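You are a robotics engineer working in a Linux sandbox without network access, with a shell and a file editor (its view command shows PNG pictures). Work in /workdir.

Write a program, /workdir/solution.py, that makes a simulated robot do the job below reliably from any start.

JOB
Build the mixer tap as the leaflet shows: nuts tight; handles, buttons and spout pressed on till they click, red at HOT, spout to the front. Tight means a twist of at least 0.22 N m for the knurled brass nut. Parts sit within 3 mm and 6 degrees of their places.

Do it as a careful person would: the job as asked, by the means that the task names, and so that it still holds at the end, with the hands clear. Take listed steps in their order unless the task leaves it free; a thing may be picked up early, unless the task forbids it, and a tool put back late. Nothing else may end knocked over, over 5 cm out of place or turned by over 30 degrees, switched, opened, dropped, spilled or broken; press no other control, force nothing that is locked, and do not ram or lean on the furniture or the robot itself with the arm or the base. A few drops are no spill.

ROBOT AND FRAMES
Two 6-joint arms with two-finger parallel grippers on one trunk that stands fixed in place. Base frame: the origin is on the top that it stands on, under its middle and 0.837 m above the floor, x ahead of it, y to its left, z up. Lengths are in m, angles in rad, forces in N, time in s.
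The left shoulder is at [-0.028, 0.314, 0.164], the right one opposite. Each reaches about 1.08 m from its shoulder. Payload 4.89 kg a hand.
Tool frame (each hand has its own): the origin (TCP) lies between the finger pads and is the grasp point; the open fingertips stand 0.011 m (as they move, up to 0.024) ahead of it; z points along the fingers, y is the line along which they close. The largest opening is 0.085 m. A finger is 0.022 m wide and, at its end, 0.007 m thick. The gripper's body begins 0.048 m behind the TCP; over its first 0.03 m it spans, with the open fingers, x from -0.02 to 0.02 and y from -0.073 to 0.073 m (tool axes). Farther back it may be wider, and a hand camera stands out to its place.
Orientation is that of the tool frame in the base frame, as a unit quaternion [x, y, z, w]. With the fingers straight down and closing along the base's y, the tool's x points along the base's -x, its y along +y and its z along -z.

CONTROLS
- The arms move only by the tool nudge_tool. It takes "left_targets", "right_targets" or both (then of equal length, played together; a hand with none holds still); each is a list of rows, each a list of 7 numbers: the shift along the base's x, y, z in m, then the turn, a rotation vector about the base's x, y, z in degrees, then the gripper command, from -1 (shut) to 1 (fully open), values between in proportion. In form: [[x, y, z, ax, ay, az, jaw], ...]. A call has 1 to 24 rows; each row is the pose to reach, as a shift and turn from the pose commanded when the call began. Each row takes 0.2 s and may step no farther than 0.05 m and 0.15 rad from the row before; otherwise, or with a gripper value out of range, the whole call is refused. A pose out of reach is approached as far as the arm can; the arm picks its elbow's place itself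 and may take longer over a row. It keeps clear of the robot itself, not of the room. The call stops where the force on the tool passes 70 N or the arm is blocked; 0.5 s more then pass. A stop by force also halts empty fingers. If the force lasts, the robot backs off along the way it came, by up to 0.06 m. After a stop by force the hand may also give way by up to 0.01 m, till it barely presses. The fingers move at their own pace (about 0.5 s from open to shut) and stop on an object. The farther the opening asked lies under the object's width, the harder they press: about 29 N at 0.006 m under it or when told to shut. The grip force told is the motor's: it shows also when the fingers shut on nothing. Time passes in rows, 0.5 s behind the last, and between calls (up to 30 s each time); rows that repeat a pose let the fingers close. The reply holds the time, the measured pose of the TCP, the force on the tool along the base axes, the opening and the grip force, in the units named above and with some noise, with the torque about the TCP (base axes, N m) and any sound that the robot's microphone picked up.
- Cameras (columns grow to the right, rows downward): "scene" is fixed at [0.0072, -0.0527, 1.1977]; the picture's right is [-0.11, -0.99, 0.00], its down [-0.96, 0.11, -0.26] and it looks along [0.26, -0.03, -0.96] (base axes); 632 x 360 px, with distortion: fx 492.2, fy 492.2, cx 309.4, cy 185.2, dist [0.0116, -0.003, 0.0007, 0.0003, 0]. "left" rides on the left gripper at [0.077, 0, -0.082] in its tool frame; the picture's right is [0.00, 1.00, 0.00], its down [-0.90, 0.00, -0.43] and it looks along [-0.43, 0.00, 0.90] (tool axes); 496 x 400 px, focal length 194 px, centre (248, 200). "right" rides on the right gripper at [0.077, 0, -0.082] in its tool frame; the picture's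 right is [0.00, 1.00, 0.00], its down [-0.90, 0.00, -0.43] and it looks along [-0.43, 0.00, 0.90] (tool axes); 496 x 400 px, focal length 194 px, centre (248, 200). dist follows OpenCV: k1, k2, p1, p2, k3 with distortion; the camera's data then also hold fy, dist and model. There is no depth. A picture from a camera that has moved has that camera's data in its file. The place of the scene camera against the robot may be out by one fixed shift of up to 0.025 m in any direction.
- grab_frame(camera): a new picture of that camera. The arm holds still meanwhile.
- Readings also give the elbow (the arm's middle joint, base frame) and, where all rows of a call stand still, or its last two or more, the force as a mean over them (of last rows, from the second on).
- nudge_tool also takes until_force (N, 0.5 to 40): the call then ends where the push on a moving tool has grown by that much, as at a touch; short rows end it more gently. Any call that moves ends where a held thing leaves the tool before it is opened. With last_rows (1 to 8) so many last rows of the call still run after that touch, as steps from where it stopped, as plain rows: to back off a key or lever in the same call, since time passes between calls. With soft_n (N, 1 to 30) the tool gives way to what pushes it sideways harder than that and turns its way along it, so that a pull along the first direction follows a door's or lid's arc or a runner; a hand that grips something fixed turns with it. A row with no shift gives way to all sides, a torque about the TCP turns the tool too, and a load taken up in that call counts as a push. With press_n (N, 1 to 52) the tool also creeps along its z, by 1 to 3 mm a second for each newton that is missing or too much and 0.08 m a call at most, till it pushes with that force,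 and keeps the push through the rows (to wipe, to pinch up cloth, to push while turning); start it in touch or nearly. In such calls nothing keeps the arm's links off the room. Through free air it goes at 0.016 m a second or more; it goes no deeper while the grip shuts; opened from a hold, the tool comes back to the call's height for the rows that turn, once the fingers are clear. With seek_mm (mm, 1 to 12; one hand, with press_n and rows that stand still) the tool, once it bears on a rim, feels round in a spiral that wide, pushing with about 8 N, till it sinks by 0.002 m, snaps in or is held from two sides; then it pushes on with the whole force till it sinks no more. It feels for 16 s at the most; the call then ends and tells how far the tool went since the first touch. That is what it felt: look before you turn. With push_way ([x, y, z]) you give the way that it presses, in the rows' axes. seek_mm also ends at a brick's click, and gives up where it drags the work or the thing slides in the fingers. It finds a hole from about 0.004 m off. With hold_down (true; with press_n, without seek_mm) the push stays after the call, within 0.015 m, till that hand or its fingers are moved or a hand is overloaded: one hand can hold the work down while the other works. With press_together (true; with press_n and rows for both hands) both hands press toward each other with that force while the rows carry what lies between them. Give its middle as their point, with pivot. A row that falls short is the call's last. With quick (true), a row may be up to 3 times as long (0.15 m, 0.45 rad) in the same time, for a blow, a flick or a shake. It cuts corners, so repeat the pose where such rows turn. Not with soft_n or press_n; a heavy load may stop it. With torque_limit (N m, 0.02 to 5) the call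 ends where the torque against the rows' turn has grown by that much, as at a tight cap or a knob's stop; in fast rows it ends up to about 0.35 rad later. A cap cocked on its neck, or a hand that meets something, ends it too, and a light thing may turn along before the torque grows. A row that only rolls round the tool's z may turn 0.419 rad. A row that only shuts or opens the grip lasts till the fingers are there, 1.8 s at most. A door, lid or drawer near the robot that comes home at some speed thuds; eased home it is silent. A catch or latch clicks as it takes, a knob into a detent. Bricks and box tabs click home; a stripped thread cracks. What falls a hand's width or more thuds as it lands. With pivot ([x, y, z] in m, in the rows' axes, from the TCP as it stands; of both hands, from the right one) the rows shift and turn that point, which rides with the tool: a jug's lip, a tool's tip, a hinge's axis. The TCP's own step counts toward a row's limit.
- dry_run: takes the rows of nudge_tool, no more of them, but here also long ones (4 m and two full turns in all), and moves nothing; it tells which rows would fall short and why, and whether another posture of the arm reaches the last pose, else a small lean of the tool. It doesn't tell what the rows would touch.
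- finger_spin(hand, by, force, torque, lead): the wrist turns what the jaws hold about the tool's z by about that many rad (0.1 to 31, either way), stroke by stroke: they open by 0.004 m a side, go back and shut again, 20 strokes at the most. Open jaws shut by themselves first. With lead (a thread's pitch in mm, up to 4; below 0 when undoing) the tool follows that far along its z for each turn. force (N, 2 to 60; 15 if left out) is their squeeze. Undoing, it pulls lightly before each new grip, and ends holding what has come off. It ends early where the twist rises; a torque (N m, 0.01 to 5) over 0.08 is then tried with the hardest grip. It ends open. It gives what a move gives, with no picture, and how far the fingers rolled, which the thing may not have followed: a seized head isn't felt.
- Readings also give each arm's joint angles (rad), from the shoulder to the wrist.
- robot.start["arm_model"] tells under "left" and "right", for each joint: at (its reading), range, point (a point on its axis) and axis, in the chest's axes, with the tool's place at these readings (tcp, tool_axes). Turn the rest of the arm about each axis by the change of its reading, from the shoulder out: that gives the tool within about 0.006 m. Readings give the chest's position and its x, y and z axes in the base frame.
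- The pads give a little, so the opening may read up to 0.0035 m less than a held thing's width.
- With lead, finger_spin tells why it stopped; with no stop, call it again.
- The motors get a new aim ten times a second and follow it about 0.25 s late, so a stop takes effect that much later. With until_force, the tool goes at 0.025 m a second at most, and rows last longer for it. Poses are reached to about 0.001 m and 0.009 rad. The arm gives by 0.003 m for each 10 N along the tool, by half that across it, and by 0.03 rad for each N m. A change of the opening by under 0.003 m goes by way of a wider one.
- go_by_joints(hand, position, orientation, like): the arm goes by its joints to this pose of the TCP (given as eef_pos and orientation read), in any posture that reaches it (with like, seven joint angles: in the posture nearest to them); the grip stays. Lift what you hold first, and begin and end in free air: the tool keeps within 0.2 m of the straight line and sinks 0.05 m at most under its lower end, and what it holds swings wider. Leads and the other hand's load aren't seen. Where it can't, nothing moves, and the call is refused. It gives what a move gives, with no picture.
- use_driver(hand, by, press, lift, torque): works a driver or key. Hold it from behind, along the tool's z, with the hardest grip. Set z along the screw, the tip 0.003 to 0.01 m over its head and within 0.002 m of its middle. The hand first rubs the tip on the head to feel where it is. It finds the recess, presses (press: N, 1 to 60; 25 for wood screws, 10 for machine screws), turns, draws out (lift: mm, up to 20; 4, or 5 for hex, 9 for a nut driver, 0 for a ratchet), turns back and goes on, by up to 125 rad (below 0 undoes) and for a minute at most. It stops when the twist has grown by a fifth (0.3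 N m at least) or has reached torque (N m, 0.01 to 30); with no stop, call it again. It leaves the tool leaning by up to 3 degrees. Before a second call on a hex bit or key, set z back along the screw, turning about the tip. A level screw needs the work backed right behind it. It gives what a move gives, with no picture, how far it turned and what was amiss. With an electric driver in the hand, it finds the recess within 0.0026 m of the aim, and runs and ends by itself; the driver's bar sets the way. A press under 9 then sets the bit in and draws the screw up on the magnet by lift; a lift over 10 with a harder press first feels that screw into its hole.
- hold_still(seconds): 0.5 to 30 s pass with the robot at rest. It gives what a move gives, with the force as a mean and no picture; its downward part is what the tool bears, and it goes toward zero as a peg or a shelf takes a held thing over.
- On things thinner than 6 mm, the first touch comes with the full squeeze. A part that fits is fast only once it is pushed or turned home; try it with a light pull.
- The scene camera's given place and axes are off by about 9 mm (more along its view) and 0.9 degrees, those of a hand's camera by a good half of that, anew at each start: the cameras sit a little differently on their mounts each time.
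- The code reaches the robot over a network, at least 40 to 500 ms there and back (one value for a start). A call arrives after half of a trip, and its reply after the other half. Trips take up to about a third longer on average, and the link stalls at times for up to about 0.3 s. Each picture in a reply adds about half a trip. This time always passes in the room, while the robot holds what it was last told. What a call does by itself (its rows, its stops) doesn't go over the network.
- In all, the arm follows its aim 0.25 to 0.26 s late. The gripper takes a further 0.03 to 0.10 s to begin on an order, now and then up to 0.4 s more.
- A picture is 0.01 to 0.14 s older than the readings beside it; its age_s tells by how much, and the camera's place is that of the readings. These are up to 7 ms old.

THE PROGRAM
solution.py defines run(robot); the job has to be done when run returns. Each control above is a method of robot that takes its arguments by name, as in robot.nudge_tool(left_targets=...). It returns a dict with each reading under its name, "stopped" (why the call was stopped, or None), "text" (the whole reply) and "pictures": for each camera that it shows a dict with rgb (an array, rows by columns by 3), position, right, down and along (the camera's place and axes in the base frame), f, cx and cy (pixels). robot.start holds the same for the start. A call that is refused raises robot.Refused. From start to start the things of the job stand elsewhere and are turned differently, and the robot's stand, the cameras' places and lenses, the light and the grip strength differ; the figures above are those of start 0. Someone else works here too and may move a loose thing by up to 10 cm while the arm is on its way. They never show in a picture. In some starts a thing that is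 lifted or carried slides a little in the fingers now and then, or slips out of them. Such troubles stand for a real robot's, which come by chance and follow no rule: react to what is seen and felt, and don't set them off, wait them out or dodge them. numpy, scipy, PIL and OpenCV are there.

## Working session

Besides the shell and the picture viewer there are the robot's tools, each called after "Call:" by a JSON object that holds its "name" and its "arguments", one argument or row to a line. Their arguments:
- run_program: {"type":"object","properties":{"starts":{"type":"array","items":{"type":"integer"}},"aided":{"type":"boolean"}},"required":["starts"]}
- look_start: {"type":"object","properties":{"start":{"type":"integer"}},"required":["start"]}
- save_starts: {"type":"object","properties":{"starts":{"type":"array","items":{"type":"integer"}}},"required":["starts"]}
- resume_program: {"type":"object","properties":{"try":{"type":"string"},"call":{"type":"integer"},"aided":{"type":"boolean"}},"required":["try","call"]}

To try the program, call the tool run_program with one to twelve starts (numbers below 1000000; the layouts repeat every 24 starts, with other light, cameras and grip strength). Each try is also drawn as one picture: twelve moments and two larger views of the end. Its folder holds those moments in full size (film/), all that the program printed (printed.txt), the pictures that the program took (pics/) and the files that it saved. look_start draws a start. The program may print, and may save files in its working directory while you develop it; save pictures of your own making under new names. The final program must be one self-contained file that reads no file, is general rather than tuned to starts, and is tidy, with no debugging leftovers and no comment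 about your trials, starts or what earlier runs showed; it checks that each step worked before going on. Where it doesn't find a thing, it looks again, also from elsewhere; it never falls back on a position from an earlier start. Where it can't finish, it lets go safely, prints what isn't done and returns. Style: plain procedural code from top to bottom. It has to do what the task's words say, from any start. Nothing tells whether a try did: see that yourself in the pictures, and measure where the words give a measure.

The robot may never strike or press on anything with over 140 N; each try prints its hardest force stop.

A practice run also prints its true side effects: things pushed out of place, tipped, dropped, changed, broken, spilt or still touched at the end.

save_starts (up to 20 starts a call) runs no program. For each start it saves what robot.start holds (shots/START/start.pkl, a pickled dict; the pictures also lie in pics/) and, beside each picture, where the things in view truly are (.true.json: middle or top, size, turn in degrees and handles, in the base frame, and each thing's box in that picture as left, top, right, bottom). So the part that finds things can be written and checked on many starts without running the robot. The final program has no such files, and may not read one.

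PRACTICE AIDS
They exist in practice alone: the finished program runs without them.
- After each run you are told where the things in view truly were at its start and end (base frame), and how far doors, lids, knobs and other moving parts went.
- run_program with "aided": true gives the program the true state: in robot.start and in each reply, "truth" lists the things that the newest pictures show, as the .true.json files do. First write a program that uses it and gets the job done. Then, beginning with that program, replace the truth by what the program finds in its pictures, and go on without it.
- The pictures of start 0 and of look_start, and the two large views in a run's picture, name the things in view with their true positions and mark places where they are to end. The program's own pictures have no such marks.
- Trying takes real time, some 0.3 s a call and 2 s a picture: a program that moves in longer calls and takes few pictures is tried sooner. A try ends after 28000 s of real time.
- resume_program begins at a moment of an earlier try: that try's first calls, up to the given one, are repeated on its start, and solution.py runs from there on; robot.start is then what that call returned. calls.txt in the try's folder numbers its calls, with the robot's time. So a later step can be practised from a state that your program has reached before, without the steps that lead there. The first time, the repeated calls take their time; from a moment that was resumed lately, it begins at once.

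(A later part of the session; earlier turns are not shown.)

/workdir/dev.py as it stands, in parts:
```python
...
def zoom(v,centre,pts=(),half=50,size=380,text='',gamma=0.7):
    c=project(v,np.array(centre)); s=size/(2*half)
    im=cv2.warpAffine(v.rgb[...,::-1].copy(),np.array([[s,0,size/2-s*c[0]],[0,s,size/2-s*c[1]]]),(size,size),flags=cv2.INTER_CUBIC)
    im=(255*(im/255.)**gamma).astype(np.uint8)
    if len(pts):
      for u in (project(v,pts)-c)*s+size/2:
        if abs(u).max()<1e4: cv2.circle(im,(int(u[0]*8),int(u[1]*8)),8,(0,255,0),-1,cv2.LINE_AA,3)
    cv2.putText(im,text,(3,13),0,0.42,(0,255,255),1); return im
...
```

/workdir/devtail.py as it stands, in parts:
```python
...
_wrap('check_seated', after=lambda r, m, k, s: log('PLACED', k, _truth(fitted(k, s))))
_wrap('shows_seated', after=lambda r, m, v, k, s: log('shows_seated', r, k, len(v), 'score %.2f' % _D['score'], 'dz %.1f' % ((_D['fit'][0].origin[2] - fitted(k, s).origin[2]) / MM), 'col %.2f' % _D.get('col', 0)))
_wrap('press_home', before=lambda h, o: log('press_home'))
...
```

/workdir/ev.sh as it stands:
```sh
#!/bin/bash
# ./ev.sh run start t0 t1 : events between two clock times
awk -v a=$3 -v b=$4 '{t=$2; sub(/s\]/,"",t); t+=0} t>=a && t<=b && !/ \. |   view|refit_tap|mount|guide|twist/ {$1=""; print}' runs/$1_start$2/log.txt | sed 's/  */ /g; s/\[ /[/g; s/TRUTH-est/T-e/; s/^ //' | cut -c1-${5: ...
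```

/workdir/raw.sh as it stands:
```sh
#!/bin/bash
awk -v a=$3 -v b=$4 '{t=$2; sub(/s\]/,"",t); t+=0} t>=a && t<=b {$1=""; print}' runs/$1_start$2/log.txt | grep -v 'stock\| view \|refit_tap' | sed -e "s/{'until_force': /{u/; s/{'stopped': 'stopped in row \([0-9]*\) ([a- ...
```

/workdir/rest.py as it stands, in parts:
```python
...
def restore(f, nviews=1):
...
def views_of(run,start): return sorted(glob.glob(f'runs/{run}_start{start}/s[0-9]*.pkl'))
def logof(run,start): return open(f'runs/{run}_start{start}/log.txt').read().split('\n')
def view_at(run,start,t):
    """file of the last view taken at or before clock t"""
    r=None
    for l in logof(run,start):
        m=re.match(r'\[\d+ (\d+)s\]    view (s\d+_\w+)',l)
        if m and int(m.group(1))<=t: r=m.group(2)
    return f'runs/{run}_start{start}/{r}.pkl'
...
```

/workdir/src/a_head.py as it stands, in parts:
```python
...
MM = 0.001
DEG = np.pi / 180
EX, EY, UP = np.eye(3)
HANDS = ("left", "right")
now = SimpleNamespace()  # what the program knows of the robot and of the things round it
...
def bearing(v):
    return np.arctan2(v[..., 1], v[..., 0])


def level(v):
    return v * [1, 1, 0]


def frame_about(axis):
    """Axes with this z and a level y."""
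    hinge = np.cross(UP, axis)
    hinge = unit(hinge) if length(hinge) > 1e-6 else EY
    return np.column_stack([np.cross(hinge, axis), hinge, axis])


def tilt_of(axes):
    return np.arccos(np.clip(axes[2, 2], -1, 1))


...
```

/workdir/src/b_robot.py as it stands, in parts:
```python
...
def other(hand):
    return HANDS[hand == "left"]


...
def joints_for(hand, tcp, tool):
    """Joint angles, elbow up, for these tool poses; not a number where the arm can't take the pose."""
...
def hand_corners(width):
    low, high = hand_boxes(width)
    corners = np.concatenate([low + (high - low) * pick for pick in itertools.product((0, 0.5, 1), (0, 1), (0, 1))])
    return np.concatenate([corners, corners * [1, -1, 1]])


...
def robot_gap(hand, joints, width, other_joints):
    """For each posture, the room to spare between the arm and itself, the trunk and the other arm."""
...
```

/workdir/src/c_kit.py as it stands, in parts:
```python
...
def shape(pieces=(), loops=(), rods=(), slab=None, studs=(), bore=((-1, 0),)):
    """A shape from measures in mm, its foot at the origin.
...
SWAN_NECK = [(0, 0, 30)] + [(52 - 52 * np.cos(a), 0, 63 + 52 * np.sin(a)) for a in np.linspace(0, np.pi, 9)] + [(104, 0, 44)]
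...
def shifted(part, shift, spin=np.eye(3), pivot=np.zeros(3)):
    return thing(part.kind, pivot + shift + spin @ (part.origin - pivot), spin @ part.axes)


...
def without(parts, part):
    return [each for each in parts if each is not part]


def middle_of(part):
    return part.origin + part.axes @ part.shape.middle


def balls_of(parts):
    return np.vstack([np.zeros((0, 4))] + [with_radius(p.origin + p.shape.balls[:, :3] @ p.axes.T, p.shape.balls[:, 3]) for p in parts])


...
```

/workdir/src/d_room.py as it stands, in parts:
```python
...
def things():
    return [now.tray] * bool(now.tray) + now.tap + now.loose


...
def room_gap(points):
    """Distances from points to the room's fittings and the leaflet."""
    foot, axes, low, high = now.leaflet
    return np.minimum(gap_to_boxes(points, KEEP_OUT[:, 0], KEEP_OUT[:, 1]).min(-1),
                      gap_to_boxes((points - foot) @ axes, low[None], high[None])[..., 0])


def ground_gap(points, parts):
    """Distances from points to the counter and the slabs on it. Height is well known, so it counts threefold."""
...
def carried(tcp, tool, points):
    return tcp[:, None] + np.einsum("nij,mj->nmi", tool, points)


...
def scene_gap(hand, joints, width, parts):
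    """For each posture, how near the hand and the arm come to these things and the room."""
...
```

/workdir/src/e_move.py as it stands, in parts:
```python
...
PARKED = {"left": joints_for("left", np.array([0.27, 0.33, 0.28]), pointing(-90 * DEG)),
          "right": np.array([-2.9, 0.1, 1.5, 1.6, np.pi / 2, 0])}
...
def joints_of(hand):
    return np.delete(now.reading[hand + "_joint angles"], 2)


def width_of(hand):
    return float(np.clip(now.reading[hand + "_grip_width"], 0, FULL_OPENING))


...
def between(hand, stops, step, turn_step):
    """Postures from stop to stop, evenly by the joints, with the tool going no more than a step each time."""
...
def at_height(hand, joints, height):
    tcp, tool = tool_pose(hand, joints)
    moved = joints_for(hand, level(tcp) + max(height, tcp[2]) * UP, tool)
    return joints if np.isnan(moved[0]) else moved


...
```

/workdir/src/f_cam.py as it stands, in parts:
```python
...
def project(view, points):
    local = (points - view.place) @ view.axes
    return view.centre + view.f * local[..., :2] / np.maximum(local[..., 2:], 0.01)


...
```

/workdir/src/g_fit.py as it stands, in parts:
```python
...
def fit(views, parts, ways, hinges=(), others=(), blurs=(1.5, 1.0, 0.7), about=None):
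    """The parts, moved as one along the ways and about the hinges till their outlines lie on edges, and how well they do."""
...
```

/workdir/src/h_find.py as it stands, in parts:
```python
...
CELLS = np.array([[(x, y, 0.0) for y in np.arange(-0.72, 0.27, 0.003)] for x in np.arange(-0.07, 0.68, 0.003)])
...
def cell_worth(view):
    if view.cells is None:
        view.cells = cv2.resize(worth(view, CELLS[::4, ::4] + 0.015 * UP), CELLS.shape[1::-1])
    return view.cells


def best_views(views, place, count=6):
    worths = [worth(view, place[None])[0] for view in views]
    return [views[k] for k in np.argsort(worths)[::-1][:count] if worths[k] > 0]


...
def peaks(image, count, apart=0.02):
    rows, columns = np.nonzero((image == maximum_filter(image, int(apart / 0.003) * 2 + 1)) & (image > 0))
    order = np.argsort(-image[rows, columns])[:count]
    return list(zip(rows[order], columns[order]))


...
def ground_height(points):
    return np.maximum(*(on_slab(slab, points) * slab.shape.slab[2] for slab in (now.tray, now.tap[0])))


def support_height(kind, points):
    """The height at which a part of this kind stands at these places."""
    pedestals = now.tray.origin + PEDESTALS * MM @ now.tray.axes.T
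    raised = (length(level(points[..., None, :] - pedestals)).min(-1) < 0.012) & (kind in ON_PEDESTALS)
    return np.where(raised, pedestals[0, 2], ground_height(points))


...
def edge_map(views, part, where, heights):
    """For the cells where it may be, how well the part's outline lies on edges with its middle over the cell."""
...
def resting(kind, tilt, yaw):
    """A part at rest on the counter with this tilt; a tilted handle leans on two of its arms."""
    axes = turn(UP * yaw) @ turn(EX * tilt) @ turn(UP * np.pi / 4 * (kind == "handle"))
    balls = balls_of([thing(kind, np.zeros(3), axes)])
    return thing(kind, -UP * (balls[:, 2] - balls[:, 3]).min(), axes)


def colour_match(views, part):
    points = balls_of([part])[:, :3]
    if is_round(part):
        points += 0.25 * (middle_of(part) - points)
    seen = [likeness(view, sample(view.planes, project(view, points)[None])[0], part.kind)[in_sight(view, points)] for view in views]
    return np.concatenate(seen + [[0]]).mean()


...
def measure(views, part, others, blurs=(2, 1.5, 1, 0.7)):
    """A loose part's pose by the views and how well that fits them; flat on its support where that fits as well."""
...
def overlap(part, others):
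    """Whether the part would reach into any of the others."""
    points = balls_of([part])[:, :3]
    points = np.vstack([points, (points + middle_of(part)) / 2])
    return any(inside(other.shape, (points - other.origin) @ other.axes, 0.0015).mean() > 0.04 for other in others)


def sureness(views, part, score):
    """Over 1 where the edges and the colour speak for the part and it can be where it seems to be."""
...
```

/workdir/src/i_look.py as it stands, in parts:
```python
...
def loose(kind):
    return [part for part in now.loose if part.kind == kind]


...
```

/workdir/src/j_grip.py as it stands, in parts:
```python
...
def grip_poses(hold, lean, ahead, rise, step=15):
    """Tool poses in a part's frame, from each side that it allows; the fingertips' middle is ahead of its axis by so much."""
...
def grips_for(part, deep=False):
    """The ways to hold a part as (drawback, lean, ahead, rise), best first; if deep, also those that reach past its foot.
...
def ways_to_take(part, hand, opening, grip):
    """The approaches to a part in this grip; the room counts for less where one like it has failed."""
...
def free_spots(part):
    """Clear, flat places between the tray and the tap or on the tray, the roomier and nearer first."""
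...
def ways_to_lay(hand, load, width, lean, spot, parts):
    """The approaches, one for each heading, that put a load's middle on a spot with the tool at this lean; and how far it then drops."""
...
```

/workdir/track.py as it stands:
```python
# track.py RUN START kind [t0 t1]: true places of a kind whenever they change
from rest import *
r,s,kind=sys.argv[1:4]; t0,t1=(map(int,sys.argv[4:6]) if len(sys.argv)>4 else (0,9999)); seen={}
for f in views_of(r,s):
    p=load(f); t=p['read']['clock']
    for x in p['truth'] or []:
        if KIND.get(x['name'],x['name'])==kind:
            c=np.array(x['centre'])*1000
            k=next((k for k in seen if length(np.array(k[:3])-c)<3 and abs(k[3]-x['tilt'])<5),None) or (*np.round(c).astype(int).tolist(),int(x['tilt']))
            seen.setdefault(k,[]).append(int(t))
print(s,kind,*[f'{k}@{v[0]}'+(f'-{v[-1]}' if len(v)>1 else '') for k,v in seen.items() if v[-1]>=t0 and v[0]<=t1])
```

```bash
cd /workdir && cat > evs.sh <<'E'
#!/bin/bash
./ev.sh $1 $2 $3 $4 200 | grep "plan\|closer\|TROUBLE\|nearest\|found\|DRAG\|INJ\|ASIDE\|PERCH\|load \[\|SURVEY" | sed "s/('RELAY', array(\[\(.*\)\]))/RELAY/; s/[(),']//g; s/TROUBLE/!/; s/ the / /g; s/ yaw [-0-9.]*//g; s/\.0\b//g; s/\. / /g; s/\.\]/]/g; s/ right / R /; s/ left / L /; s/ $5//; s/ open / o/; s/ world / w/; s/ lean / l/; s/ tilt / t/g" | cut -c1-${6:-110}
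E
chmod +x evs.sh; ./evs.sh 037 355 400 1060 cartridge | head -44; python3 track.py 037 355 cartridge 278 1100
```

```text
418s] found 21 [1.15 253 -243 9 100 T-e [0.3 0.4 0.2] t102]
418s] plan L l105 [3.5 0 ] o32 t100 [229 -233.1 13.5] w5 5 RELAY
444s] closer [-1.3 0.8 0 ] T-e [1.7 -0.3 0.2] t102
459s] ! fingers did not get
483s] nearest 252 -242 8 99 T-e [0.5 -0.5 1.5] t101
483s] plan L l-105 [3.5 0 ] o32 t100 [228.7 -232.2 12 ] w-5 -5 RELAY
491s] closer [0.5 0.9 0 ] T-e [0.4 -0.6 1.5] t101
506s] ! fingers did not get
523s] nearest 253 -242 7 99 T-e [-0.1 0.2 1.5] t101
523s] plan L l135 [0 3] o32 t99 [229.3 -231.8 11.7] w36 36 RELAY
534s] closer [0.5 -0 0 ] T-e [-0.4 0.7 1.5] t101
549s] ! fingers did not get
573s] nearest 253 -243 8 100 T-e [0.2 -0.1 1.3] t101
573s] plan L l-135 [0 3] o32 t100 [228.9 -232.8 12.3] w-35 -35 RELAY
584s] closer [0.5 1.6 0 ] T-e [0 -1 1.3] t101
598s] ! fingers did not get
616s] nearest 253 -242 8 99 T-e [0.6 0.3 1.4] t101
616s] plan L l105 [3.5 0 ] o32 t99 [229.6 -231.8 11.8] w6 6 RELAY
628s] closer [0.1 -0.6 0 ] T-e [0.6 0.8 1.4] t101
639s] ! fingers did not get
663s] nearest 253 -243 8 99 T-e [-0.4 -0.4 1.4] t101
663s] plan L l75 [3.5 0 ] o32 t100 [229.6 -232.5 12.1] w-25 -25 RELAY
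676s] closer [1.7 0.6 0 ] T-e [-1.7 -0.1 1.4] t101
689s] load [22.7 0 26.6] [-0.9658 -0 -0.2592] w 17.7
724s] nearest 301 -252 8 99 T-e [0 -0.5 1 ] t101
724s] plan L l105 [3.5 0 ] o32 t100 [275.9 -245.1 12.5] w5 5 RELAY
732s] closer [-0.7 0.1 0 ] T-e [0.7 -0.7 1 ] t101
747s] ! fingers did not get
772s] nearest 301 -251 8 98 T-e [-0.4 0 1.4] t101
772s] plan L l-105 [3.5 0 ] o32 t99 [276.2 -244.3 11.5] w-6 -6 RELAY
781s] closer [1.1 0.1 0 ] T-e [-1.3 0.3 1.4] t101
791s] load [-21.6 0 13.9] [0.966 0 0.2585] w 17.8
819s] nearest 297 -251 8 99 T-e [-0.3 -0.6 0.9] t101
819s] plan L l-105 [3.5 0 ] o32 t100 [272.2 -244.7 12.5] w-5 -5 RELAY
835s] closer [1.7 -0.6 0 ] T-e [-2 0.1 0.9] t101
846s] load [-21.4 0 15 ] [0.9656 0 0.26 ] w 17.5
874s] nearest 298 -251 8 99 T-e [-0.5 0.2 1 ] t101
874s] plan L l-105 [3.5 0 ] o32 t99 [273.4 -244.4 12.1] w-6 -6 RELAY
890s] closer [1 -0.7 0 ] T-e [-1.5 0.8 1 ] t101
905s] ! fingers did not get
922s] nearest 298 -252 8 100 T-e [-0.1 -0.2 1.4] t101
922s] plan L l135 [0 3] o32 t100 [273 -245.5 12.3] w35 35 RELAY
935s] closer [0.4 0.6 -0 ] T-e [-0.3 -0.4 1.4] t101
948s] ! fingers did not get
355 cartridge (296, -146, 74, 0)@257-2495 (253, -243, 9, 102)@283-675 (301, -252, 9, 101)@702-1475 (297, -252, 9, 101)@804-1085
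```

```bash
cd /workdir && cat > t58.py <<'E'
from rest import *
for r,s,t in (('037',355,418),('037',355,819),('037',359,400),('037',336,330)):
    f=view_at(r,s,t); F=views_of(r,s); f=F[F.index(f)+1]; restore(f)
    p=[q for q in loose('cartridge') if tilt_of(q.axes)>1][0]; print(s,t,middle_of(p)*1e3,'tilt',tilt_of(p.axes)/DEG,'top heading',bearing(p.axes[:,2])/DEG)
    parts=without(things(),p); spots=free_spots(p)
    for g in [(l*DEG,a*MM,0) for l in (45,60,-45,-60) for a in (0,3.5)]:
        o=[]
        tcps,tools=grip_poses('cartridge',*g); ax=frame_about(p.axes[:,2]); tcps,tools=p.origin+tcps@ax.T,ax@tools; k=np.where(abs(tools[:,2,1])<.01,tools[:,2,2],9).argmin()
        for h in HANDS:
            w=0.0258; q=joints_for(h,tcps[k:k+1],tools[k:k+1]); ok=not np.isnan(q[0,0]); q=np.nan_to_num(q)
            tk=ways_to_take(p,h,w,g); i=tk.rooms.argmax(); load_=shifted(p,-tk.tools[i].T@tk.tcps[i],tk.tools[i].T)
            o.append('%s take %.1f put %.1f (%s)'%(h[0],tk.rooms.max()*1e3,max(ways_to_lay(h,load_,.0178,g[0],sp,parts).rooms.max() for sp in spots)*1e3,'rob %.0f gr %.1f sc %.0f'%(robot_gap(h,q,w,PARKED[other(h)])[0]*1e3,ground_gap(carried(tcps[k:k+1],tools[k:k+1],hand_corners(w)),parts).min()*1e3,scene_gap(h,q,w,parts)[0]*1e3) if ok else 'noIK'))
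        if s==355 or g[1]==0: print('  ',round(g[0]/DEG),g[1]*1e3,any(np.allclose(g,x[1:]) for x in grips_for(p)),*o)
E
python3 t58.py 2>&1 | sed 's/-1000.0/no/g'
```

```text
355 418 [ 252.72 -243.41    8.77] tilt 100.26544689030975 top heading -23.893715337416946
   45 0.0 True l take no put 10.0 (rob 20 gr 2.9 sc -3) r take no put 10.0 (rob 20 gr 2.9 sc -3)
   45 3.5 True l take no put 10.0 (rob 20 gr -7.4 sc -7) r take no put 10.0 (rob 20 gr -7.4 sc -7)
   60 0.0 False l take 5.7 put 10.0 (rob 20 gr 8.0 sc 8) r take 5.7 put 10.0 (rob 20 gr 8.0 sc 8)
   60 3.5 True l take no put 10.0 (rob 20 gr -2.4 sc -2) r take no put 10.0 (rob 20 gr -2.4 sc -2)
   -45 0.0 True l take no put 10.0 (rob 20 gr -44.3 sc -44) r take no put 10.0 (rob 20 gr -44.3 sc -44)
   -45 3.5 True l take no put 10.0 (rob 20 gr -54.6 sc -55) r take no put 10.0 (rob 20 gr -54.6 sc -55)
   -60 0.0 False l take no put 10.0 (rob 20 gr 8.0 sc -0) r take no put 10.0 (rob 20 gr 8.0 sc -0)
   -60 3.5 True l take no put 10.0 (rob 20 gr -2.4 sc -2) r take no put 10.0 (rob 20 gr -2.4 sc -2)
355 819 [ 297.28 -251.41    8.13] tilt 99.52128819984162 top heading -15.251785969886498
   45 0.0 True l take no put 10.0 (rob 20 gr 1.0 sc 1) r take no put 10.0 (rob 20 gr 1.0 sc 1)
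   45 3.5 True l take no put 10.0 (rob 20 gr -9.3 sc -9) r take no put 10.0 (rob 20 gr -9.3 sc -9)
   60 0.0 False l take 5.7 put 10.0 (rob 20 gr 6.2 sc 6) r take 5.7 put 10.0 (rob 20 gr 6.2 sc 6)
   60 3.5 True l take no put 10.0 (rob 20 gr -4.1 sc -4) r take no put 10.0 (rob 20 gr -4.1 sc -4)
   -45 0.0 True l take no put 10.0 (rob 20 gr -40.8 sc -41) r take no put 10.0 (noIK)
   -45 3.5 True l take no put 10.0 (rob 20 gr -51.2 sc -51) r take no put 10.0 (noIK)
   -60 0.0 False l take 5.7 put 10.0 (rob 20 gr 6.2 sc 6) r take 5.7 put 10.0 (rob 20 gr 6.2 sc 6)
   -60 3.5 True l take no put 10.0 (rob 20 gr -4.1 sc -4) r take no put 10.0 (rob 20 gr -4.1 sc -4)
359 400 [ 426.27 -292.7    13.09] tilt 89.22880336854992 top heading -51.559684640468674
   45 0.0 True l take no put 10.0 (noIK) r take no put 10.0 (rob 20 gr -1.0 sc -2)
   60 0.0 False l take no put 10.0 (noIK) r take no put 10.0 (rob 20 gr -3.7 sc -4)
   -45 0.0 True l take no put 10.0 (noIK) r take no put 10.0 (rob 20 gr -1.0 sc -2)
   -60 0.0 False l take no put 10.0 (noIK) r take no put 10.0 (rob 20 gr -3.7 sc -4)
336 330 [ 333.7  -136.28    8.84] tilt 98.83174368692775 top heading 70.30597434341918
   45 0.0 True l take no put 10.0 (rob 20 gr 3.2 sc 2) r take no put 10.0 (rob 20 gr 3.2 sc 2)
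   60 0.0 False l take 5.7 put 6.0 (rob 20 gr 8.5 sc 9) r take 5.7 put 6.0 (rob 20 gr 8.5 sc 9)
   -45 0.0 True l take no put 10.0 (rob 20 gr -33.7 sc -34) r take no put 10.0 (rob 20 gr -33.7 sc -34)
   -60 0.0 False l take 3.3 put 10.0 (rob 20 gr 8.5 sc 3) r take 3.3 put 10.0 (rob 20 gr 8.5 sc 3)
```

```bash
cd /workdir && ./evs.sh 037 359 310 1000 cartridge | grep -v "closer" | head -36; python3 track.py 037 359 cartridge 310 1000
```

```text
310s] ! a part slipped out of fingers
336s] found 4 [1.22 426 -293 13 89 T-e [-0.3 0.7 -0.1] t88]
336s] nearest nut 314 -236 8 0 T-e [0.2 -0.4 -0.5] t0
336s] plan R l15 [3.5 0 ] o32 t0 [487.4 -555.1 0 ] w15 15 seat
374s] load [7.3 0 37.3] [-0.2561 0 -0.9666] w 17.9
404s] plan R l105 [0 0] o32 t89 [409.8 -272.2 12.7] w16 16 RELAY
423s] load [22.5 0 17.9] [-0.9656 -0 0.2599] w 17.4
459s] nearest 376 -263 9 104 T-e [-1.1 0.9 -0.2] t102
459s] plan R l105 [3.5 0 ] o32 t105 [357.7 -245.5 16 ] w0 0 RELAY
478s] load [21.7 0 15.6] [-0.9662 0 0.2578] w 17.4
513s] nearest 373 -263 9 104 T-e [-0.7 0.2 -0.1] t101
513s] plan R l105 [3.5 0 ] o32 t105 [354.4 -245.4 15.7] w0 0 RELAY
532s] load [21.8 0 14.9] [-0.9656 -0 0.2599] w 17.7
567s] nearest 373 -263 9 105 T-e [-0.7 0.5 0 ] t101
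567s] plan R l105 [3.5 0 ] o32 t105 [354.6 -245.7 15.9] w-0 -0 RELAY
588s] load [20.7 0 14.6] [-0.966 0 0.2586] w 17.8
624s] nearest 373 -262 8 100 T-e [0.4 -0.1 1.1] t101
624s] plan R l105 [3.5 0 ] o32 t100 [354.6 -243.3 12.6] w5 5 RELAY
642s] load [21.2 0 14.4] [-0.9653 -0 0.2611] w 17.5
678s] nearest 372 -262 9 101 T-e [0.2 0.1 -0 ] t101
678s] plan R l45 [0 0] o32 t101 [353.5 -243.8 14.1] w-56 45 RELAY
698s] load [14.5 0 38.1] [-0.7036 -0 -0.7106] w 17.7
699s] ! a part slipped out of fingers
728s] found 4 [1.19 400 -250 9 101 T-e [-0.2 1.1 0.1] t102 1.18 cartridge 215 -11 8 91 TRUTH-est [26.9 -109.7 
728s] nearest 400 -250 9 101 T-e [-0.2 1.1 0.1] t102
728s] DRAG 400 -250 9 101 [-28.3 28.3 0 ]
789s] found 4 [1.25 381 -261 9 98 T-e [-0.2 0.6 0.3] t102 0.87 cartridge 314 -238 26 0 TRUTH-est [66.9 -22.3 -
789s] nearest 381 -261 9 98 T-e [-0.2 0.6 0.3] t102
789s] plan R l45 [0 0] o32 t98 [379.9 -234.6 12.4] w-53 45 RELAY
817s] load [14.3 0 38.7] [-0.7098 0 -0.7044] w 17.5
821s] ! a part slipped out of fingers
844s] found 4 [1.40 400 -235 8 100 T-e [-0.4 -0.6 0.8] t102 0.98 cartridge 213 -249 26 0 TRUTH-est [28.8 128.2
844s] nearest nut 312 -235 8 0 T-e [-0.4 -0.6 -0.5] t0
844s] DRAG 400 -235 8 100 [-28.3 -28.3 0 ]
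899s] found 4 [1.37 395 -246 8 98 T-e [-0.6 0.1 0.9] t101 0.73 cartridge 213 -249 26 0 TRUTH-est [29.2 128.4 4
899s] nearest 395 -246 8 98 T-e [-0.6 0.1 0.9] t101
359 cartridge (488, -555, 27, 7)@15-361 (426, -292, 13, 88)@314-411 (230, -144, 104, 7)@384 (242, -121, 74, 0)@403-2479 (375, -262, 9, 102)@437-631 (372, -263, 9, 101)@491-685 (400, -249, 9, 102)@705-747 (381, -260, 9, 102)@766-804 (400, -236, 9, 102)@826-862 (394, -246, 9, 101)@881-915 (389, -259, 9, 102)@934-1028
```

```bash
cd /workdir
./evs.sh 037 338 1064 1819 handle | uniq | head -30; python3 track.py 037 338 handle 1064 2000; ./evs.sh 037 351 1570 2400 handle 140| head -16; python3 track.py 037 351 handle 1560 2400
```

```text
1064s] ! a part slipped out of fingers
1090s] found 4 [1.28 532 -328 15 158 T-e [-0 1.2 -0.3] t159]
1090s] nearest 532 -328 15 158 T-e [-0 1.2 -0.3] t159
1090s] plan R l-135 [7 -9] o32 t158 [528.1 -324.4 28.7] w26 -57 RELAY
1124s] closer [0.1 0 0 ] T-e [-0.1 1.2 -0.3] t159
1135s] load [5.5 0 20.1] [0.7027 0 0.7115] w 17.8
1180s] found 4 [0.95 303 -240 14 152 T-e [1.1 -0.2 0.9] t153 0.76 handle 454 -494 23 146 TRUTH-est [-149.8 254
1180s] nearest collar 518 -349 5 0 T-e [-0.5 0.2 0 ] t0
1180s] SURVEY
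1259s] ! R arm was held up on its way
1288s] found 20 [1.02 304 -240 15 153 T-e [0.3 -0.3 0.3] t153]
1288s] plan L l120 [3.5 -3 ] o32 t153 [303.7 -246.2 27.7] w-33 42 RELAY
1327s] closer [-0.4 0.5 0 ] T-e [0.6 -0.8 0.3] t153
1339s] load [3.7 0 17.7] [-0.8657 -0 0.5006] w 18
1381s] found 4 [1.14 333 -284 15 151 T-e [-0.2 0.6 0.1] t153]
1381s] nearest collar 517 -349 5 0 T-e [0.4 -0 0 ] t0
1381s] SURVEY
1462s] ! R arm does not reach that far
1504s] found 20 [1.23 334 -284 14 153 T-e [-0.7 0.6 0.6] t153]
1504s] plan L l120 [3.5 -3 ] o32 t153 [336.4 -277.7 27.4] w-33 42 RELAY
1538s] closer [-0.3 -0.7 0 ] T-e [-0.3 1.2 0.6] t153
1552s] load [3.3 0 17.8] [-0.8678 -0 0.4969] w 18.1
1592s] found 4 [1.09 318 -293 15 151 T-e [0.8 0.7 -0.3] t153]
1592s] nearest collar 517 -349 5 0 T-e [0.1 -0 0 ] t0
1592s] SURVEY
1720s] found 21 [1.14 319 -293 15 151 T-e [0.4 0.9 0.5] t153 0.71 handle 471 -78 24 49 TRUTH-est [-69 -135.2 7
1720s] plan L l-135 [3.5 0 ] o32 t152 [323.8 -288.4 27.3] w17 -57 RELAY
1757s] closer [0.4 0.5 0 ] T-e [0.1 0.2 0.5] t153
1771s] load [-3.7 0 15.9] [0.7043 -0 0.7099] w 18.1
1818s] found 4 [1.32 328 -427 26 178 T-e [-0.4 -0.6 -0.6] t180 0.78 handle 443 -583 24 0 TRUTH-est [-114.5 155
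338 handle (402, -213, 96, 0)@1037-1817 (532, -327, 15, 159)@1068-1124 (304, -240, 15, 153)@1157-1326 (333, -283, 15, 153)@1358-1538 (319, -292, 15, 153)@1569-1757 (328, -428, 25, 180)@1797-1817
1570s] ! a part slipped out of fingers
1601s] found 4 [0.99 457 -248 15 153 T-e [0.2 0.2 0.2] t153 0.77 handle 323 73 14 0 TRUTH-est [134.1 -321 0.5] t153 0.77 handle
1601s] nearest collar 205 -396 11 32 T-e [-0.3 -0.3 -0.1] t26
1601s] SURVEY
1738s] found 21 [0.92 457 -248 15 153 T-e [0.1 0.3 0.5] t153]
1799s] found 4 [0.90 204 -133 16 52 T-e [252.7 -115.4 -0.7] t153 0.78 handle 457 -248 15 152 TRUTH-est [0.3 0.2 0.3] t153]
1799s] nearest 204 -133 16 52 T-e [252.7 -115.4 -0.7] t153
1799s] plan L l35 [0 0] o51 t52 [204.4 -121.2 6.8] w-17 35 RELAY
1835s] ! is not where it was
1866s] found 4 [0.71 460 -251 12 149 T-e [-3.1 3.1 3.4] t153 0.70 handle 236 -178 27 0 TRUTH-est [220.9 -69.9 -11.5] t153]
1866s] nearest collar 206 -396 11 31 T-e [-0.6 -0.3 -0.1] t26
1866s] SURVEY
1955s] ! R arm does not reach that far
2005s] found 20 [0.97 457 -248 14 153 T-e [-0.1 0.2 1.2] t153]
2066s] found 4 [1.03 278 -506 24 0 T-e [179 258.1 -9.5] t153 0.79 handle 457 -248 15 151 TRUTH-est [0.3 0.3 0.1] t153]
2066s] nearest spring 311 -486 40 0 T-e [-0.5 0.3 0 ] t0
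351 handle (457, -248, 15, 153)@1574-2498
```

```bash
cd /workdir && for a in "338 1259" "340 1355" "340 1565" "340 2308" "354 2148" "354 2156"; do set -- $a; grep -B1 "$2s\] TROUBLE" runs/037_start$1/log.txt | head -1 | cut -c1-420 | sed 's/  */ /g'; done; ./raw.sh 037 338 1810 1818 | uniq | grep -v colour | head -8;  ./raw.sh 037 354 825 831 | tail -3; ./raw.sh 037 357 2325 2341 | tail -4
```

```text
[611 1259s] . nudge right 21 [ 59.9 -876.8 314.5] F [-0.3, 0.0, 0.4] w 0.0319 
[730 1355s] . nudge right 14 [-427.3 -673.3 337.9] F [0.6, 0.7, -0.3] w 0.0302 
[827 1565s] . nudge right 19 [-427.5 -678.5 340.6] F [0.0, 0.1, -0.5] w 0.0302 
[1161 2308s] . nudge right 21 [ 102.2 -861.6 314.5] F [-0.8, -0.3, 0.0] w 0.0299 
[1044 2148s] . nudge left 21 [265.3 80.8 396.9] F [0.1, -0.7, 0.8] w 0.0 {'stopped': 'stopped in row 10 (left hand): the arm was blocked (forearm on something outside); the commanded pose is now the measured one', 'the left forearm leant on something, up to 83 N': '', 'hardest press of base, trunk or arm so far': '43 N', 'stops so far': '1'}
[1046 2156s] . nudge left 12 [256.3 73.6 391.5] F [0.3, -0.3, -0.3] w 0.0002 {'stopped': 'stopped in row 2 (left hand): the arm was blocked (forearm on something outside); the commanded pose is now the measured one', 'the left forearm leant on something, up to 87 N': '', 'hardest press of base, trunk or arm so far': '56 N', 'stops so far': '2'}
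1812s] L 18 [338.4 -401. 149.2] F [-0.7 0.3 -0.3] w 0.032
1816s] L 16 [373.3 -402.6 151.3] F [0.9 0.0 -0.1] w 0.032
1818s] found 4 [('1.32' 'handle' 328 -427 26 178 'TRUTH-est [-0.4 -0.6 -0.6] tilt 180 yaw 53.0') ('0.78' 'handle' 443 -583 24 0 'TRUTH-est [-114.5 155
1818s] nearest (('handle' 328 -427 26 178) 'TRUTH-est [-0.4 -0.6 -0.6] tilt 180 yaw 53.0')
1818s] plan handle R lean 120 [3.5 -3. ] open 32 tilt 178 [328. -427.5 40.1] world -60 42 ('RELAY' array([285.7 -247.7 33.6]))
1818s] TROUBLE there is no clear way for the L arm
1818s] ===== handle 3
1818s] plan handle R lean -135 [3.5 0. ] open 32 tilt 178 [328. -427.5 40.1] world 45 -57 ('RELAY' array([283.7 -245.7 29.1]))
831s] TROUBLE there is no clear way for the R arm
831s] ===== nut 2
831s] plan nut R lean -25 [3.5 3. ] open 49 tilt 0 [495.1 -478.9 0. ] world -25 -25 seat
2341s] L 13 [270.9 330.7 278.8] F [0.4 -0.1 -0.5] w 0.0444
2341s] TROUBLE there is no clear way for the R arm
2341s] ===== cover 1
2341s] plan cover R lean 0 [0. 0.] open 58 tilt 0 [578.8 -472.2 0. ] world -0 -0 seat
```

```bash
cd /workdir && ./raw.sh 037 338 1240 1266 100 | head -12; ./raw.sh 037 354 2125 2148 200 | grep -v colour | tail -6; python3 - <<'E'
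from rest import *
vs=restore(view_at('037',354,2148)); p=loose('spout'); print(joints_of('left'),now.busy,[ (middle_of(q),tilt_of(q.axes)/DEG) for q in p], now.leaflet[0])
E
sed -n '1043,1047p' runs/037_start354/calls.txt | cut -c1-200
```

```text
1240s] R 12 [430. -102.3 217.4] F [-0.2 -0.3 -0.9] w 0.0319
1244s] R 8 [324.1 -45.2 224. ] F [0.3 -0.2 0.2] w 0.0319
1248s] R 10 [260.4 -103.4 191. ] F [0.8 0.2 -0.8] w 0.0319
1252s] R 6 [306.9 -274.9 219.4] F [-0.9 0.6 0.0] w 0.0319
1259s] R 21 [59.9 -876.8 314.5] F [-0.3 0.0 0.4] w 0.0319
1259s] TROUBLE the R arm was held up on its way
1264s] R 14 [-427.6 -674.5 337.6] F [0.4 0.2 0.4] w 0.0319
2148s] L 21 [265.3 80.8 396.9] F [0.1 -0.7 0.8] w 0.0 {'stopped': 'stopped in row 10 (left hand): the arm was blocked (forearm on something outside); the commanded pose is now the measured one' 'the l
2148s] TROUBLE the L arm was held up on its way
[ 0.89  0.19  1.71  1.8   1.8  -1.22] left [] [ 0.55 -0.25  0.  ]
1043 2114.7 s grab_frame
1044 2148.2 s nudge_tool
1045 2149.4 s nudge_tool
1046 2156.2 s nudge_tool
1047 2157.6 s nudge_tool
```

```bash
cd /workdir && python3 -c "
import cv2,glob,numpy as np
a=cv2.imread('runs/037_start354/film.png'); print(a.shape); h=a.shape[0]
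cv2.imwrite('v/a.png',cv2.resize(a[int(h*.55):],None,fx=.7,fy=.7,interpolation=cv2.INTER_AREA))"
```

```text
(1000, 1280, 3)
```

View /workdir/v/a.png

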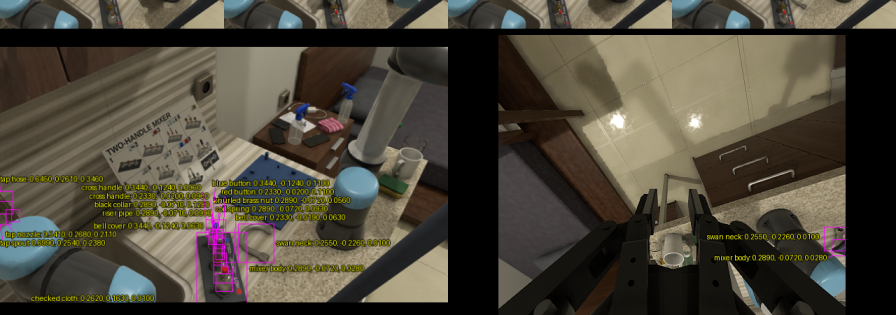

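```bash
cd /workdir && grep "DRAG\|stock" runs/037_start354/log.txt | tail -11 | head -2 | cut -c1-200; cat > t59.py <<'E'
from rest import *
def parts_(hand,q):
    w=max(now.jaw[hand], width_of(hand)); return np.round(1e3*np.array([robot_gap(hand,q,w,joints_of(other(hand))),scene_gap(hand,q,w,things()),scene_gap(hand,q,w,[])]).T).astype(int).tolist()
vs=restore(view_at('037',338,1818)); h='left'; q=joints_of(h); print(q,PARKED[h],joints_of('right'))
P=between(h,[q,PARKED[h]],0.05,0.45); print(parts_(h,P)); P=between(h,[q,at_height(h,q,0.25)],0.02,0.45); print(parts_(h,P))
vs=restore(view_at('037',354,2148)); now.jaw['left']=0
p=resting('spout',np.pi/2,0); 
L=[l for l in logof('037',354) if 'DRAG' in l][0]; print(L)
E
python3 t59.py
```

```text
[1043 2115s] stock [('spout', 5, 247, 62, 0), ('plate', 289, -72, 26, 0)] missing []
[1043 2115s] DRAG ('spout', 5, 247, 62, 0) [ 15.3 -37.    0. ]
[ 1.05  1.11  0.36  1.47  1.57 -2.61] [-0.22 -0.79  2.21  1.42  1.57 -1.79] [-2.9   0.11  1.5   1.6   1.57 -2.51]
[[20, 30, 30], [20, 30, 30], [20, 30, 30], [20, 30, 30], [20, 30, 30], [20, 30, 30], [20, 30, 30], [20, 30, 30], [20, 13, 13], [20, -2, -2], [20, -16, -16], [20, -27, -27], [20, -37, -37], [20, -44, -44], [20, -50, -50], [20, -53, -53], [20, -54, -54], [20, -53, -53], [20, -51, -51], [20, -45, -45], [20, -38, -38], [20, -29, -29], [20, -18, -18], [20, -2, -2], [20, 20, 20], [20, 30, 30], [20, 30, 30], [20, 30, 30]]
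[[20, 30, 30]]
[1043 2115s] DRAG ('spout', 5, 247, 62, 0) [ 15.3 -37.    0. ]
```

```bash
cd /workdir && ./raw.sh 037 351 1310 1315 | tail -3; ./raw.sh 037 358 251 280 | grep "plan\|closer\|TOUCH\|load" | tail -4;  ./ev.sh 037 339 504 545 150 | grep "plan\|colour\|found\|closer" | head -5; ./evs.sh 037 354 1823 2115 spout 130; python3 track.py 037 354 spout 1800 2200; ./evs.sh 037 336 2403 2500 "red button" 130;  ./ev.sh 037 336 2440 2500 130| grep "refit_load\|seated"
```

```text
1312s] L 1 [188. -475.7 109.7] F [-0.2 -0.2 0.2] w 0.0588
1315s] L 18 {u5} [188.4 -475.9 85.6] F [-0.2 -0.1 0.2] w 0.0584 {'left hand out of reach approached as far as the arm can': "row 8 (row 8: the arm wou
1315s] TROUBLE something is in the way of the hand
257s] closer [0.4 -0.3 0. ] TRUTH-est [-0.3 0.9 -0.3] tilt 0 yaw 15.0
267s] load [2. 0. 37.6] [-0.1253 0. -0.9921] w 17.8
273s] refit_load False [-0. 0. 0.] turn [0. 0. 0.] TRUTH-est [0. -4.9 -34.4] tilt 12 yaw 32.0
280s] L 24 {u5} [443.4 7.5 127.8] F [-0.1 0.9 1.1] w 0.0079 foot [0.6 -0.4 90.2] TOUCH20
504s] colour 0.80 score 0.75 nut
504s] plan nut right lean 0 [0. 0.] open 49 tilt 0 [290. -626. 0.] world -0 -0 seat
532s] colour 0.54 score 0.58 nut
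532s] colour 0.06 score 0.58 nut
532s] colour 0.65 score 0.34 nut
1823s] ! a part slipped out of fingers
1848s] found 4 [1.29 511 -496 16 96  0.70 spout 160 -491 11 92 ]
1848s] nearest 511 -496 16 96 
1848s] plan R l90 [3.5 0 ] o30 t97 [456.3 -438.9 24.8] w-7 -7 RELAY
1884s] closer [-0.1 -0.4 0 ]
1894s] load [62.9 0 21.3] [-1 -0 -0.0029] w 16.9
1932s] nearest 267 -226 11 92 
1932s] plan L l75 [0 0] o30 t92 [204.7 -178 13.8] w-17 75 seat
1954s] closer [0.1 -0.1 0 ]
1964s] load [59.9 0 41.5] [-0.9647 0 -0.2632] w 16.3
1969s] ! a part slipped out of fingers
1996s] found 4 []
1996s] SURVEY
2115s] found 21 [1.04 5 247 62 0  0.93 spout -61 -45 62 0 ]
2115s] DRAG 5 247 62 0 [15.3 -37 0 ]
354 spout
2403s] ! a part slipped out of fingers
2428s] found 4 [1.41 192 -256 5 0 T-e [-0.2 -0.1 0 ] t180]
2428s] nearest 192 -256 5 0 T-e [-0.2 -0.1 0 ] t180
2428s] plan L l0 [0 0] o32 t0 [192 -255.9 0 ] w-0 -0 seat
2432s] closer [-1.7 0.8 0 ] T-e [1.5 -0.9 0 ] t180
2442s] load [0.3 0 26.6] [0.0033 0 -1 ] w 17.9
2489s] ! does not click on
2492s] ! has shifted too far in fingers
2492s] PUT ASIDE
2448s] refit_load False [-0. 0. 0.] turn [-0. 0. -0.] T-e [1.7 -0.4 0.1] tilt 178 yaw 32.0
2466s] seated foot [0.2 -0.9 108.7] clicked False
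2492s] refit_load True [-0. -0. -8.1] turn [-0. 0. 0.] T-e [1.6 -0.4 0.7] tilt 179 yaw 35.0
```

```bash
cd /workdir
grep "1315s\]" runs/037_start351/log.txt | head -1 | cut -c90-520; cat > t60.py <<'E'
from rest import *
ims=[]
for s,t,kind,at in ((351,1601,'handle',(457,-248,15)),(336,2428,'red button',(192,-256,5))):
    vs=restore(view_at('037',s,t),4); ims+=[zoom(v,np.array(at)*MM,np.zeros((0,3)),half=30 if s==351 else 18,size=200) for v in vs]
vs=restore(view_at('037',336,2432),1); ims.append(zoom(vs[0],np.array((192,-256,5))*MM,np.zeros((0,3)),half=18,size=200))
vs=restore(view_at('037',354,1996),4); ims+=[zoom(v,np.array((255,-226,10))*MM,np.zeros((0,3)),half=110,size=200) for v in vs[:3]]
cv2.imwrite('v/a.png',np.vstack([np.hstack(ims[:6]),np.hstack(ims[6:])]))
E
grep -n "def zoom" -A7 dev.py; python3 t60.py
```

```text
.2] w 0.0584   {'left hand out of reach, approached as far as the arm can': "row 8 (row 8: the arm would meet the robot's body; short by 0.007 m and 0.0 rad)", 'text': "left hand out of reach, approached as far as the arm can: row 8 (row 8: the arm would meet the robot's body; short by 0.007 m and 0.0 rad)"}
16:def zoom(v,centre,pts=(),half=50,size=380,text='',gamma=0.7):
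17-    c=project(v,np.array(centre)); s=size/(2*half)
18-    im=cv2.warpAffine(v.rgb[...,::-1].copy(),np.array([[s,0,size/2-s*c[0]],[0,s,size/2-s*c[1]]]),(size,size),flags=cv2.INTER_CUBIC)
19-    im=(255*(im/255.)**gamma).astype(np.uint8)
20-    if len(pts):
21-      for u in (project(v,pts)-c)*s+size/2:
22-        if abs(u).max()<1e4: cv2.circle(im,(int(u[0]*8),int(u[1]*8)),8,(0,255,0),-1,cv2.LINE_AA,3)
23-    cv2.putText(im,text,(3,13),0,0.42,(0,255,255),1); return im
```

View /workdir/v/a.png

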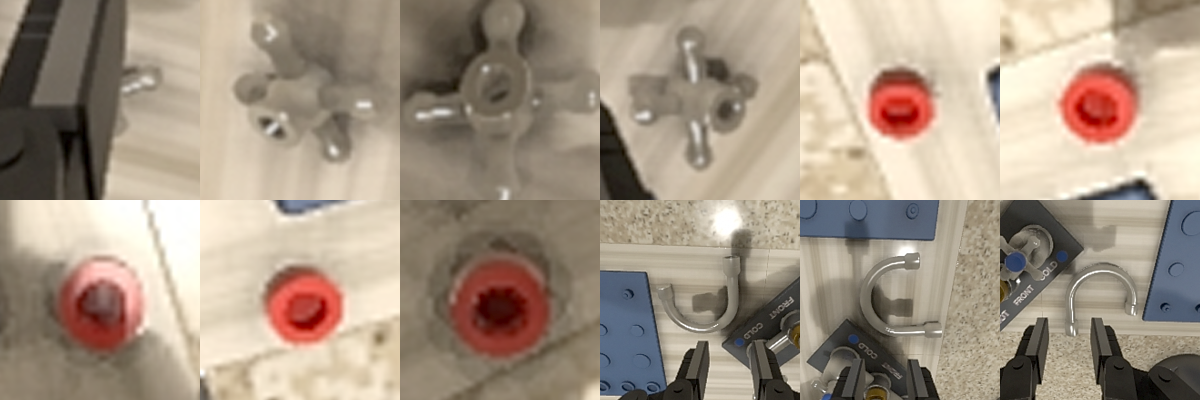

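```bash
cd /workdir && cat > t61.py <<'E'
from rest import *
import dev
vs=restore(view_at('037',354,1996),4); kind='spout'; now.loose=[]
sight=sum(cell_worth(v) for v in vs); where=(sight>0.3)&(room_gap(CELLS+0.01*UP)>0)
for tilt in (90,-90):
    heights=support_height(kind,CELLS); yaws=np.arange(0,360,10)*DEG; poses=[resting(kind,tilt*DEG,y) for y in yaws]
    maps=np.array([edge_map(vs,p,where,heights) for p in poses])
    for cell in peaks(maps.max(0),3,0.015):
        k=maps[:,cell[0],cell[1]].argmax(); g=shifted(poses[k],CELLS[cell]+heights[cell]*UP-level(middle_of(poses[k])))
        near=best_views(vs,middle_of(g)); p,sc=measure(near,g,things()); b=balls_of([p]); cl=b[:,2]-b[:,3]-ground_height(b[:,:3])
        print(tilt,'%.2f'%maps[k][cell],np.round(middle_of(g)*1e3),k*10,'ovl',overlap(g,things()),'col %.2f'%colour_match(near,g),'->',np.round(middle_of(p)*1e3),'sc %.2f sure %.2f'%(sc,sureness(near,p,sc)),'clear %.1f'%(np.percentile(cl,2)*1e3),overlap(p,things()))
E
python3 t61.py; grep -n "^from\|^exec\|^import" dev.py
```

```text
90 0.36 [ 257. -228.   12.] 100 ovl False col 0.84 -> [ 257. -227.    4.] sc 0.50 sure 0.00 clear -8.5 False
90 0.25 [326. -96.  24.] 50 ovl True col 0.85 -> [323. -95.  25.] sc 0.30 sure 0.66 clear -3.4 True
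90 0.25 [ 230. -126.   12.] 80 ovl False col 0.83 -> [ 232. -129.   16.] sc 0.29 sure 0.00 clear -15.1 False
-90 0.40 [ 254. -225.   12.] 270 ovl False col 0.87 -> [ 256. -224.    1.] sc 0.55 sure 0.00 clear -9.6 False
-90 0.25 [305.  63.  12.] 70 ovl False col 0.76 -> [307.  64.   9.] sc 0.29 sure 0.00 clear -8.2 False
-90 0.25 [ 194. -117.   12.] 220 ovl False col 0.75 -> [ 194. -116.   21.] sc 0.29 sure 0.00 clear -15.0 False
1:import glob,pickle,sys,time,re,os
2:exec(''.join(open(f).read() for f in sorted(glob.glob('src/[a-z]_*.py'))))
```

```bash
cd /workdir && cat > t62.py <<'E'
from rest import *
vs=restore(view_at('037',354,1996),4); now.loose=[]
g=resting('spout',-90*DEG,270*DEG); g=shifted(g,np.array([.255,-.225,0])-level(middle_of(g)))
(p,),sc=fit(vs,[g],[EX,EY],[UP],things(),(4,2,1)); print(sc,p.origin,p.axes.round(2).tolist())
# rectified side view in the spout's plane at z=10mm
X,Z=np.meshgrid(np.arange(-30,135,.33),np.arange(135,-15,-.33)); P=p.origin+(X[...,None]*p.axes[:,0]+Z[...,None]*p.axes[:,2])*MM; P[...,2]=0.0095
ims=[]
for v in vs[:3]:
    im=cv2.remap(v.rgb[...,::-1].copy(),project(v,P).astype(np.float32),None,cv2.INTER_CUBIC)
    for x,_,z in SWAN_NECK+[(0,0,0),(12,0,0),(-12,0,0),(12,0,24),(-12,0,24)]: cv2.circle(im,(int((x+30)/.33),int((135-z)/.33)),2,(0,0,255),-1)
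    ims.append(im)
cv2.imwrite('v/a.png',cv2.resize(np.hstack(ims),None,fx=.8,fy=.8,interpolation=cv2.INTER_AREA))
E
python3 t62.py
```

```text
0.5570889091045891 [ 0.19 -0.18  0.01] [[0.09, 0.0, 1.0], [-1.0, 0.0, 0.09], [0.0, -1.0, 0.0]]
```

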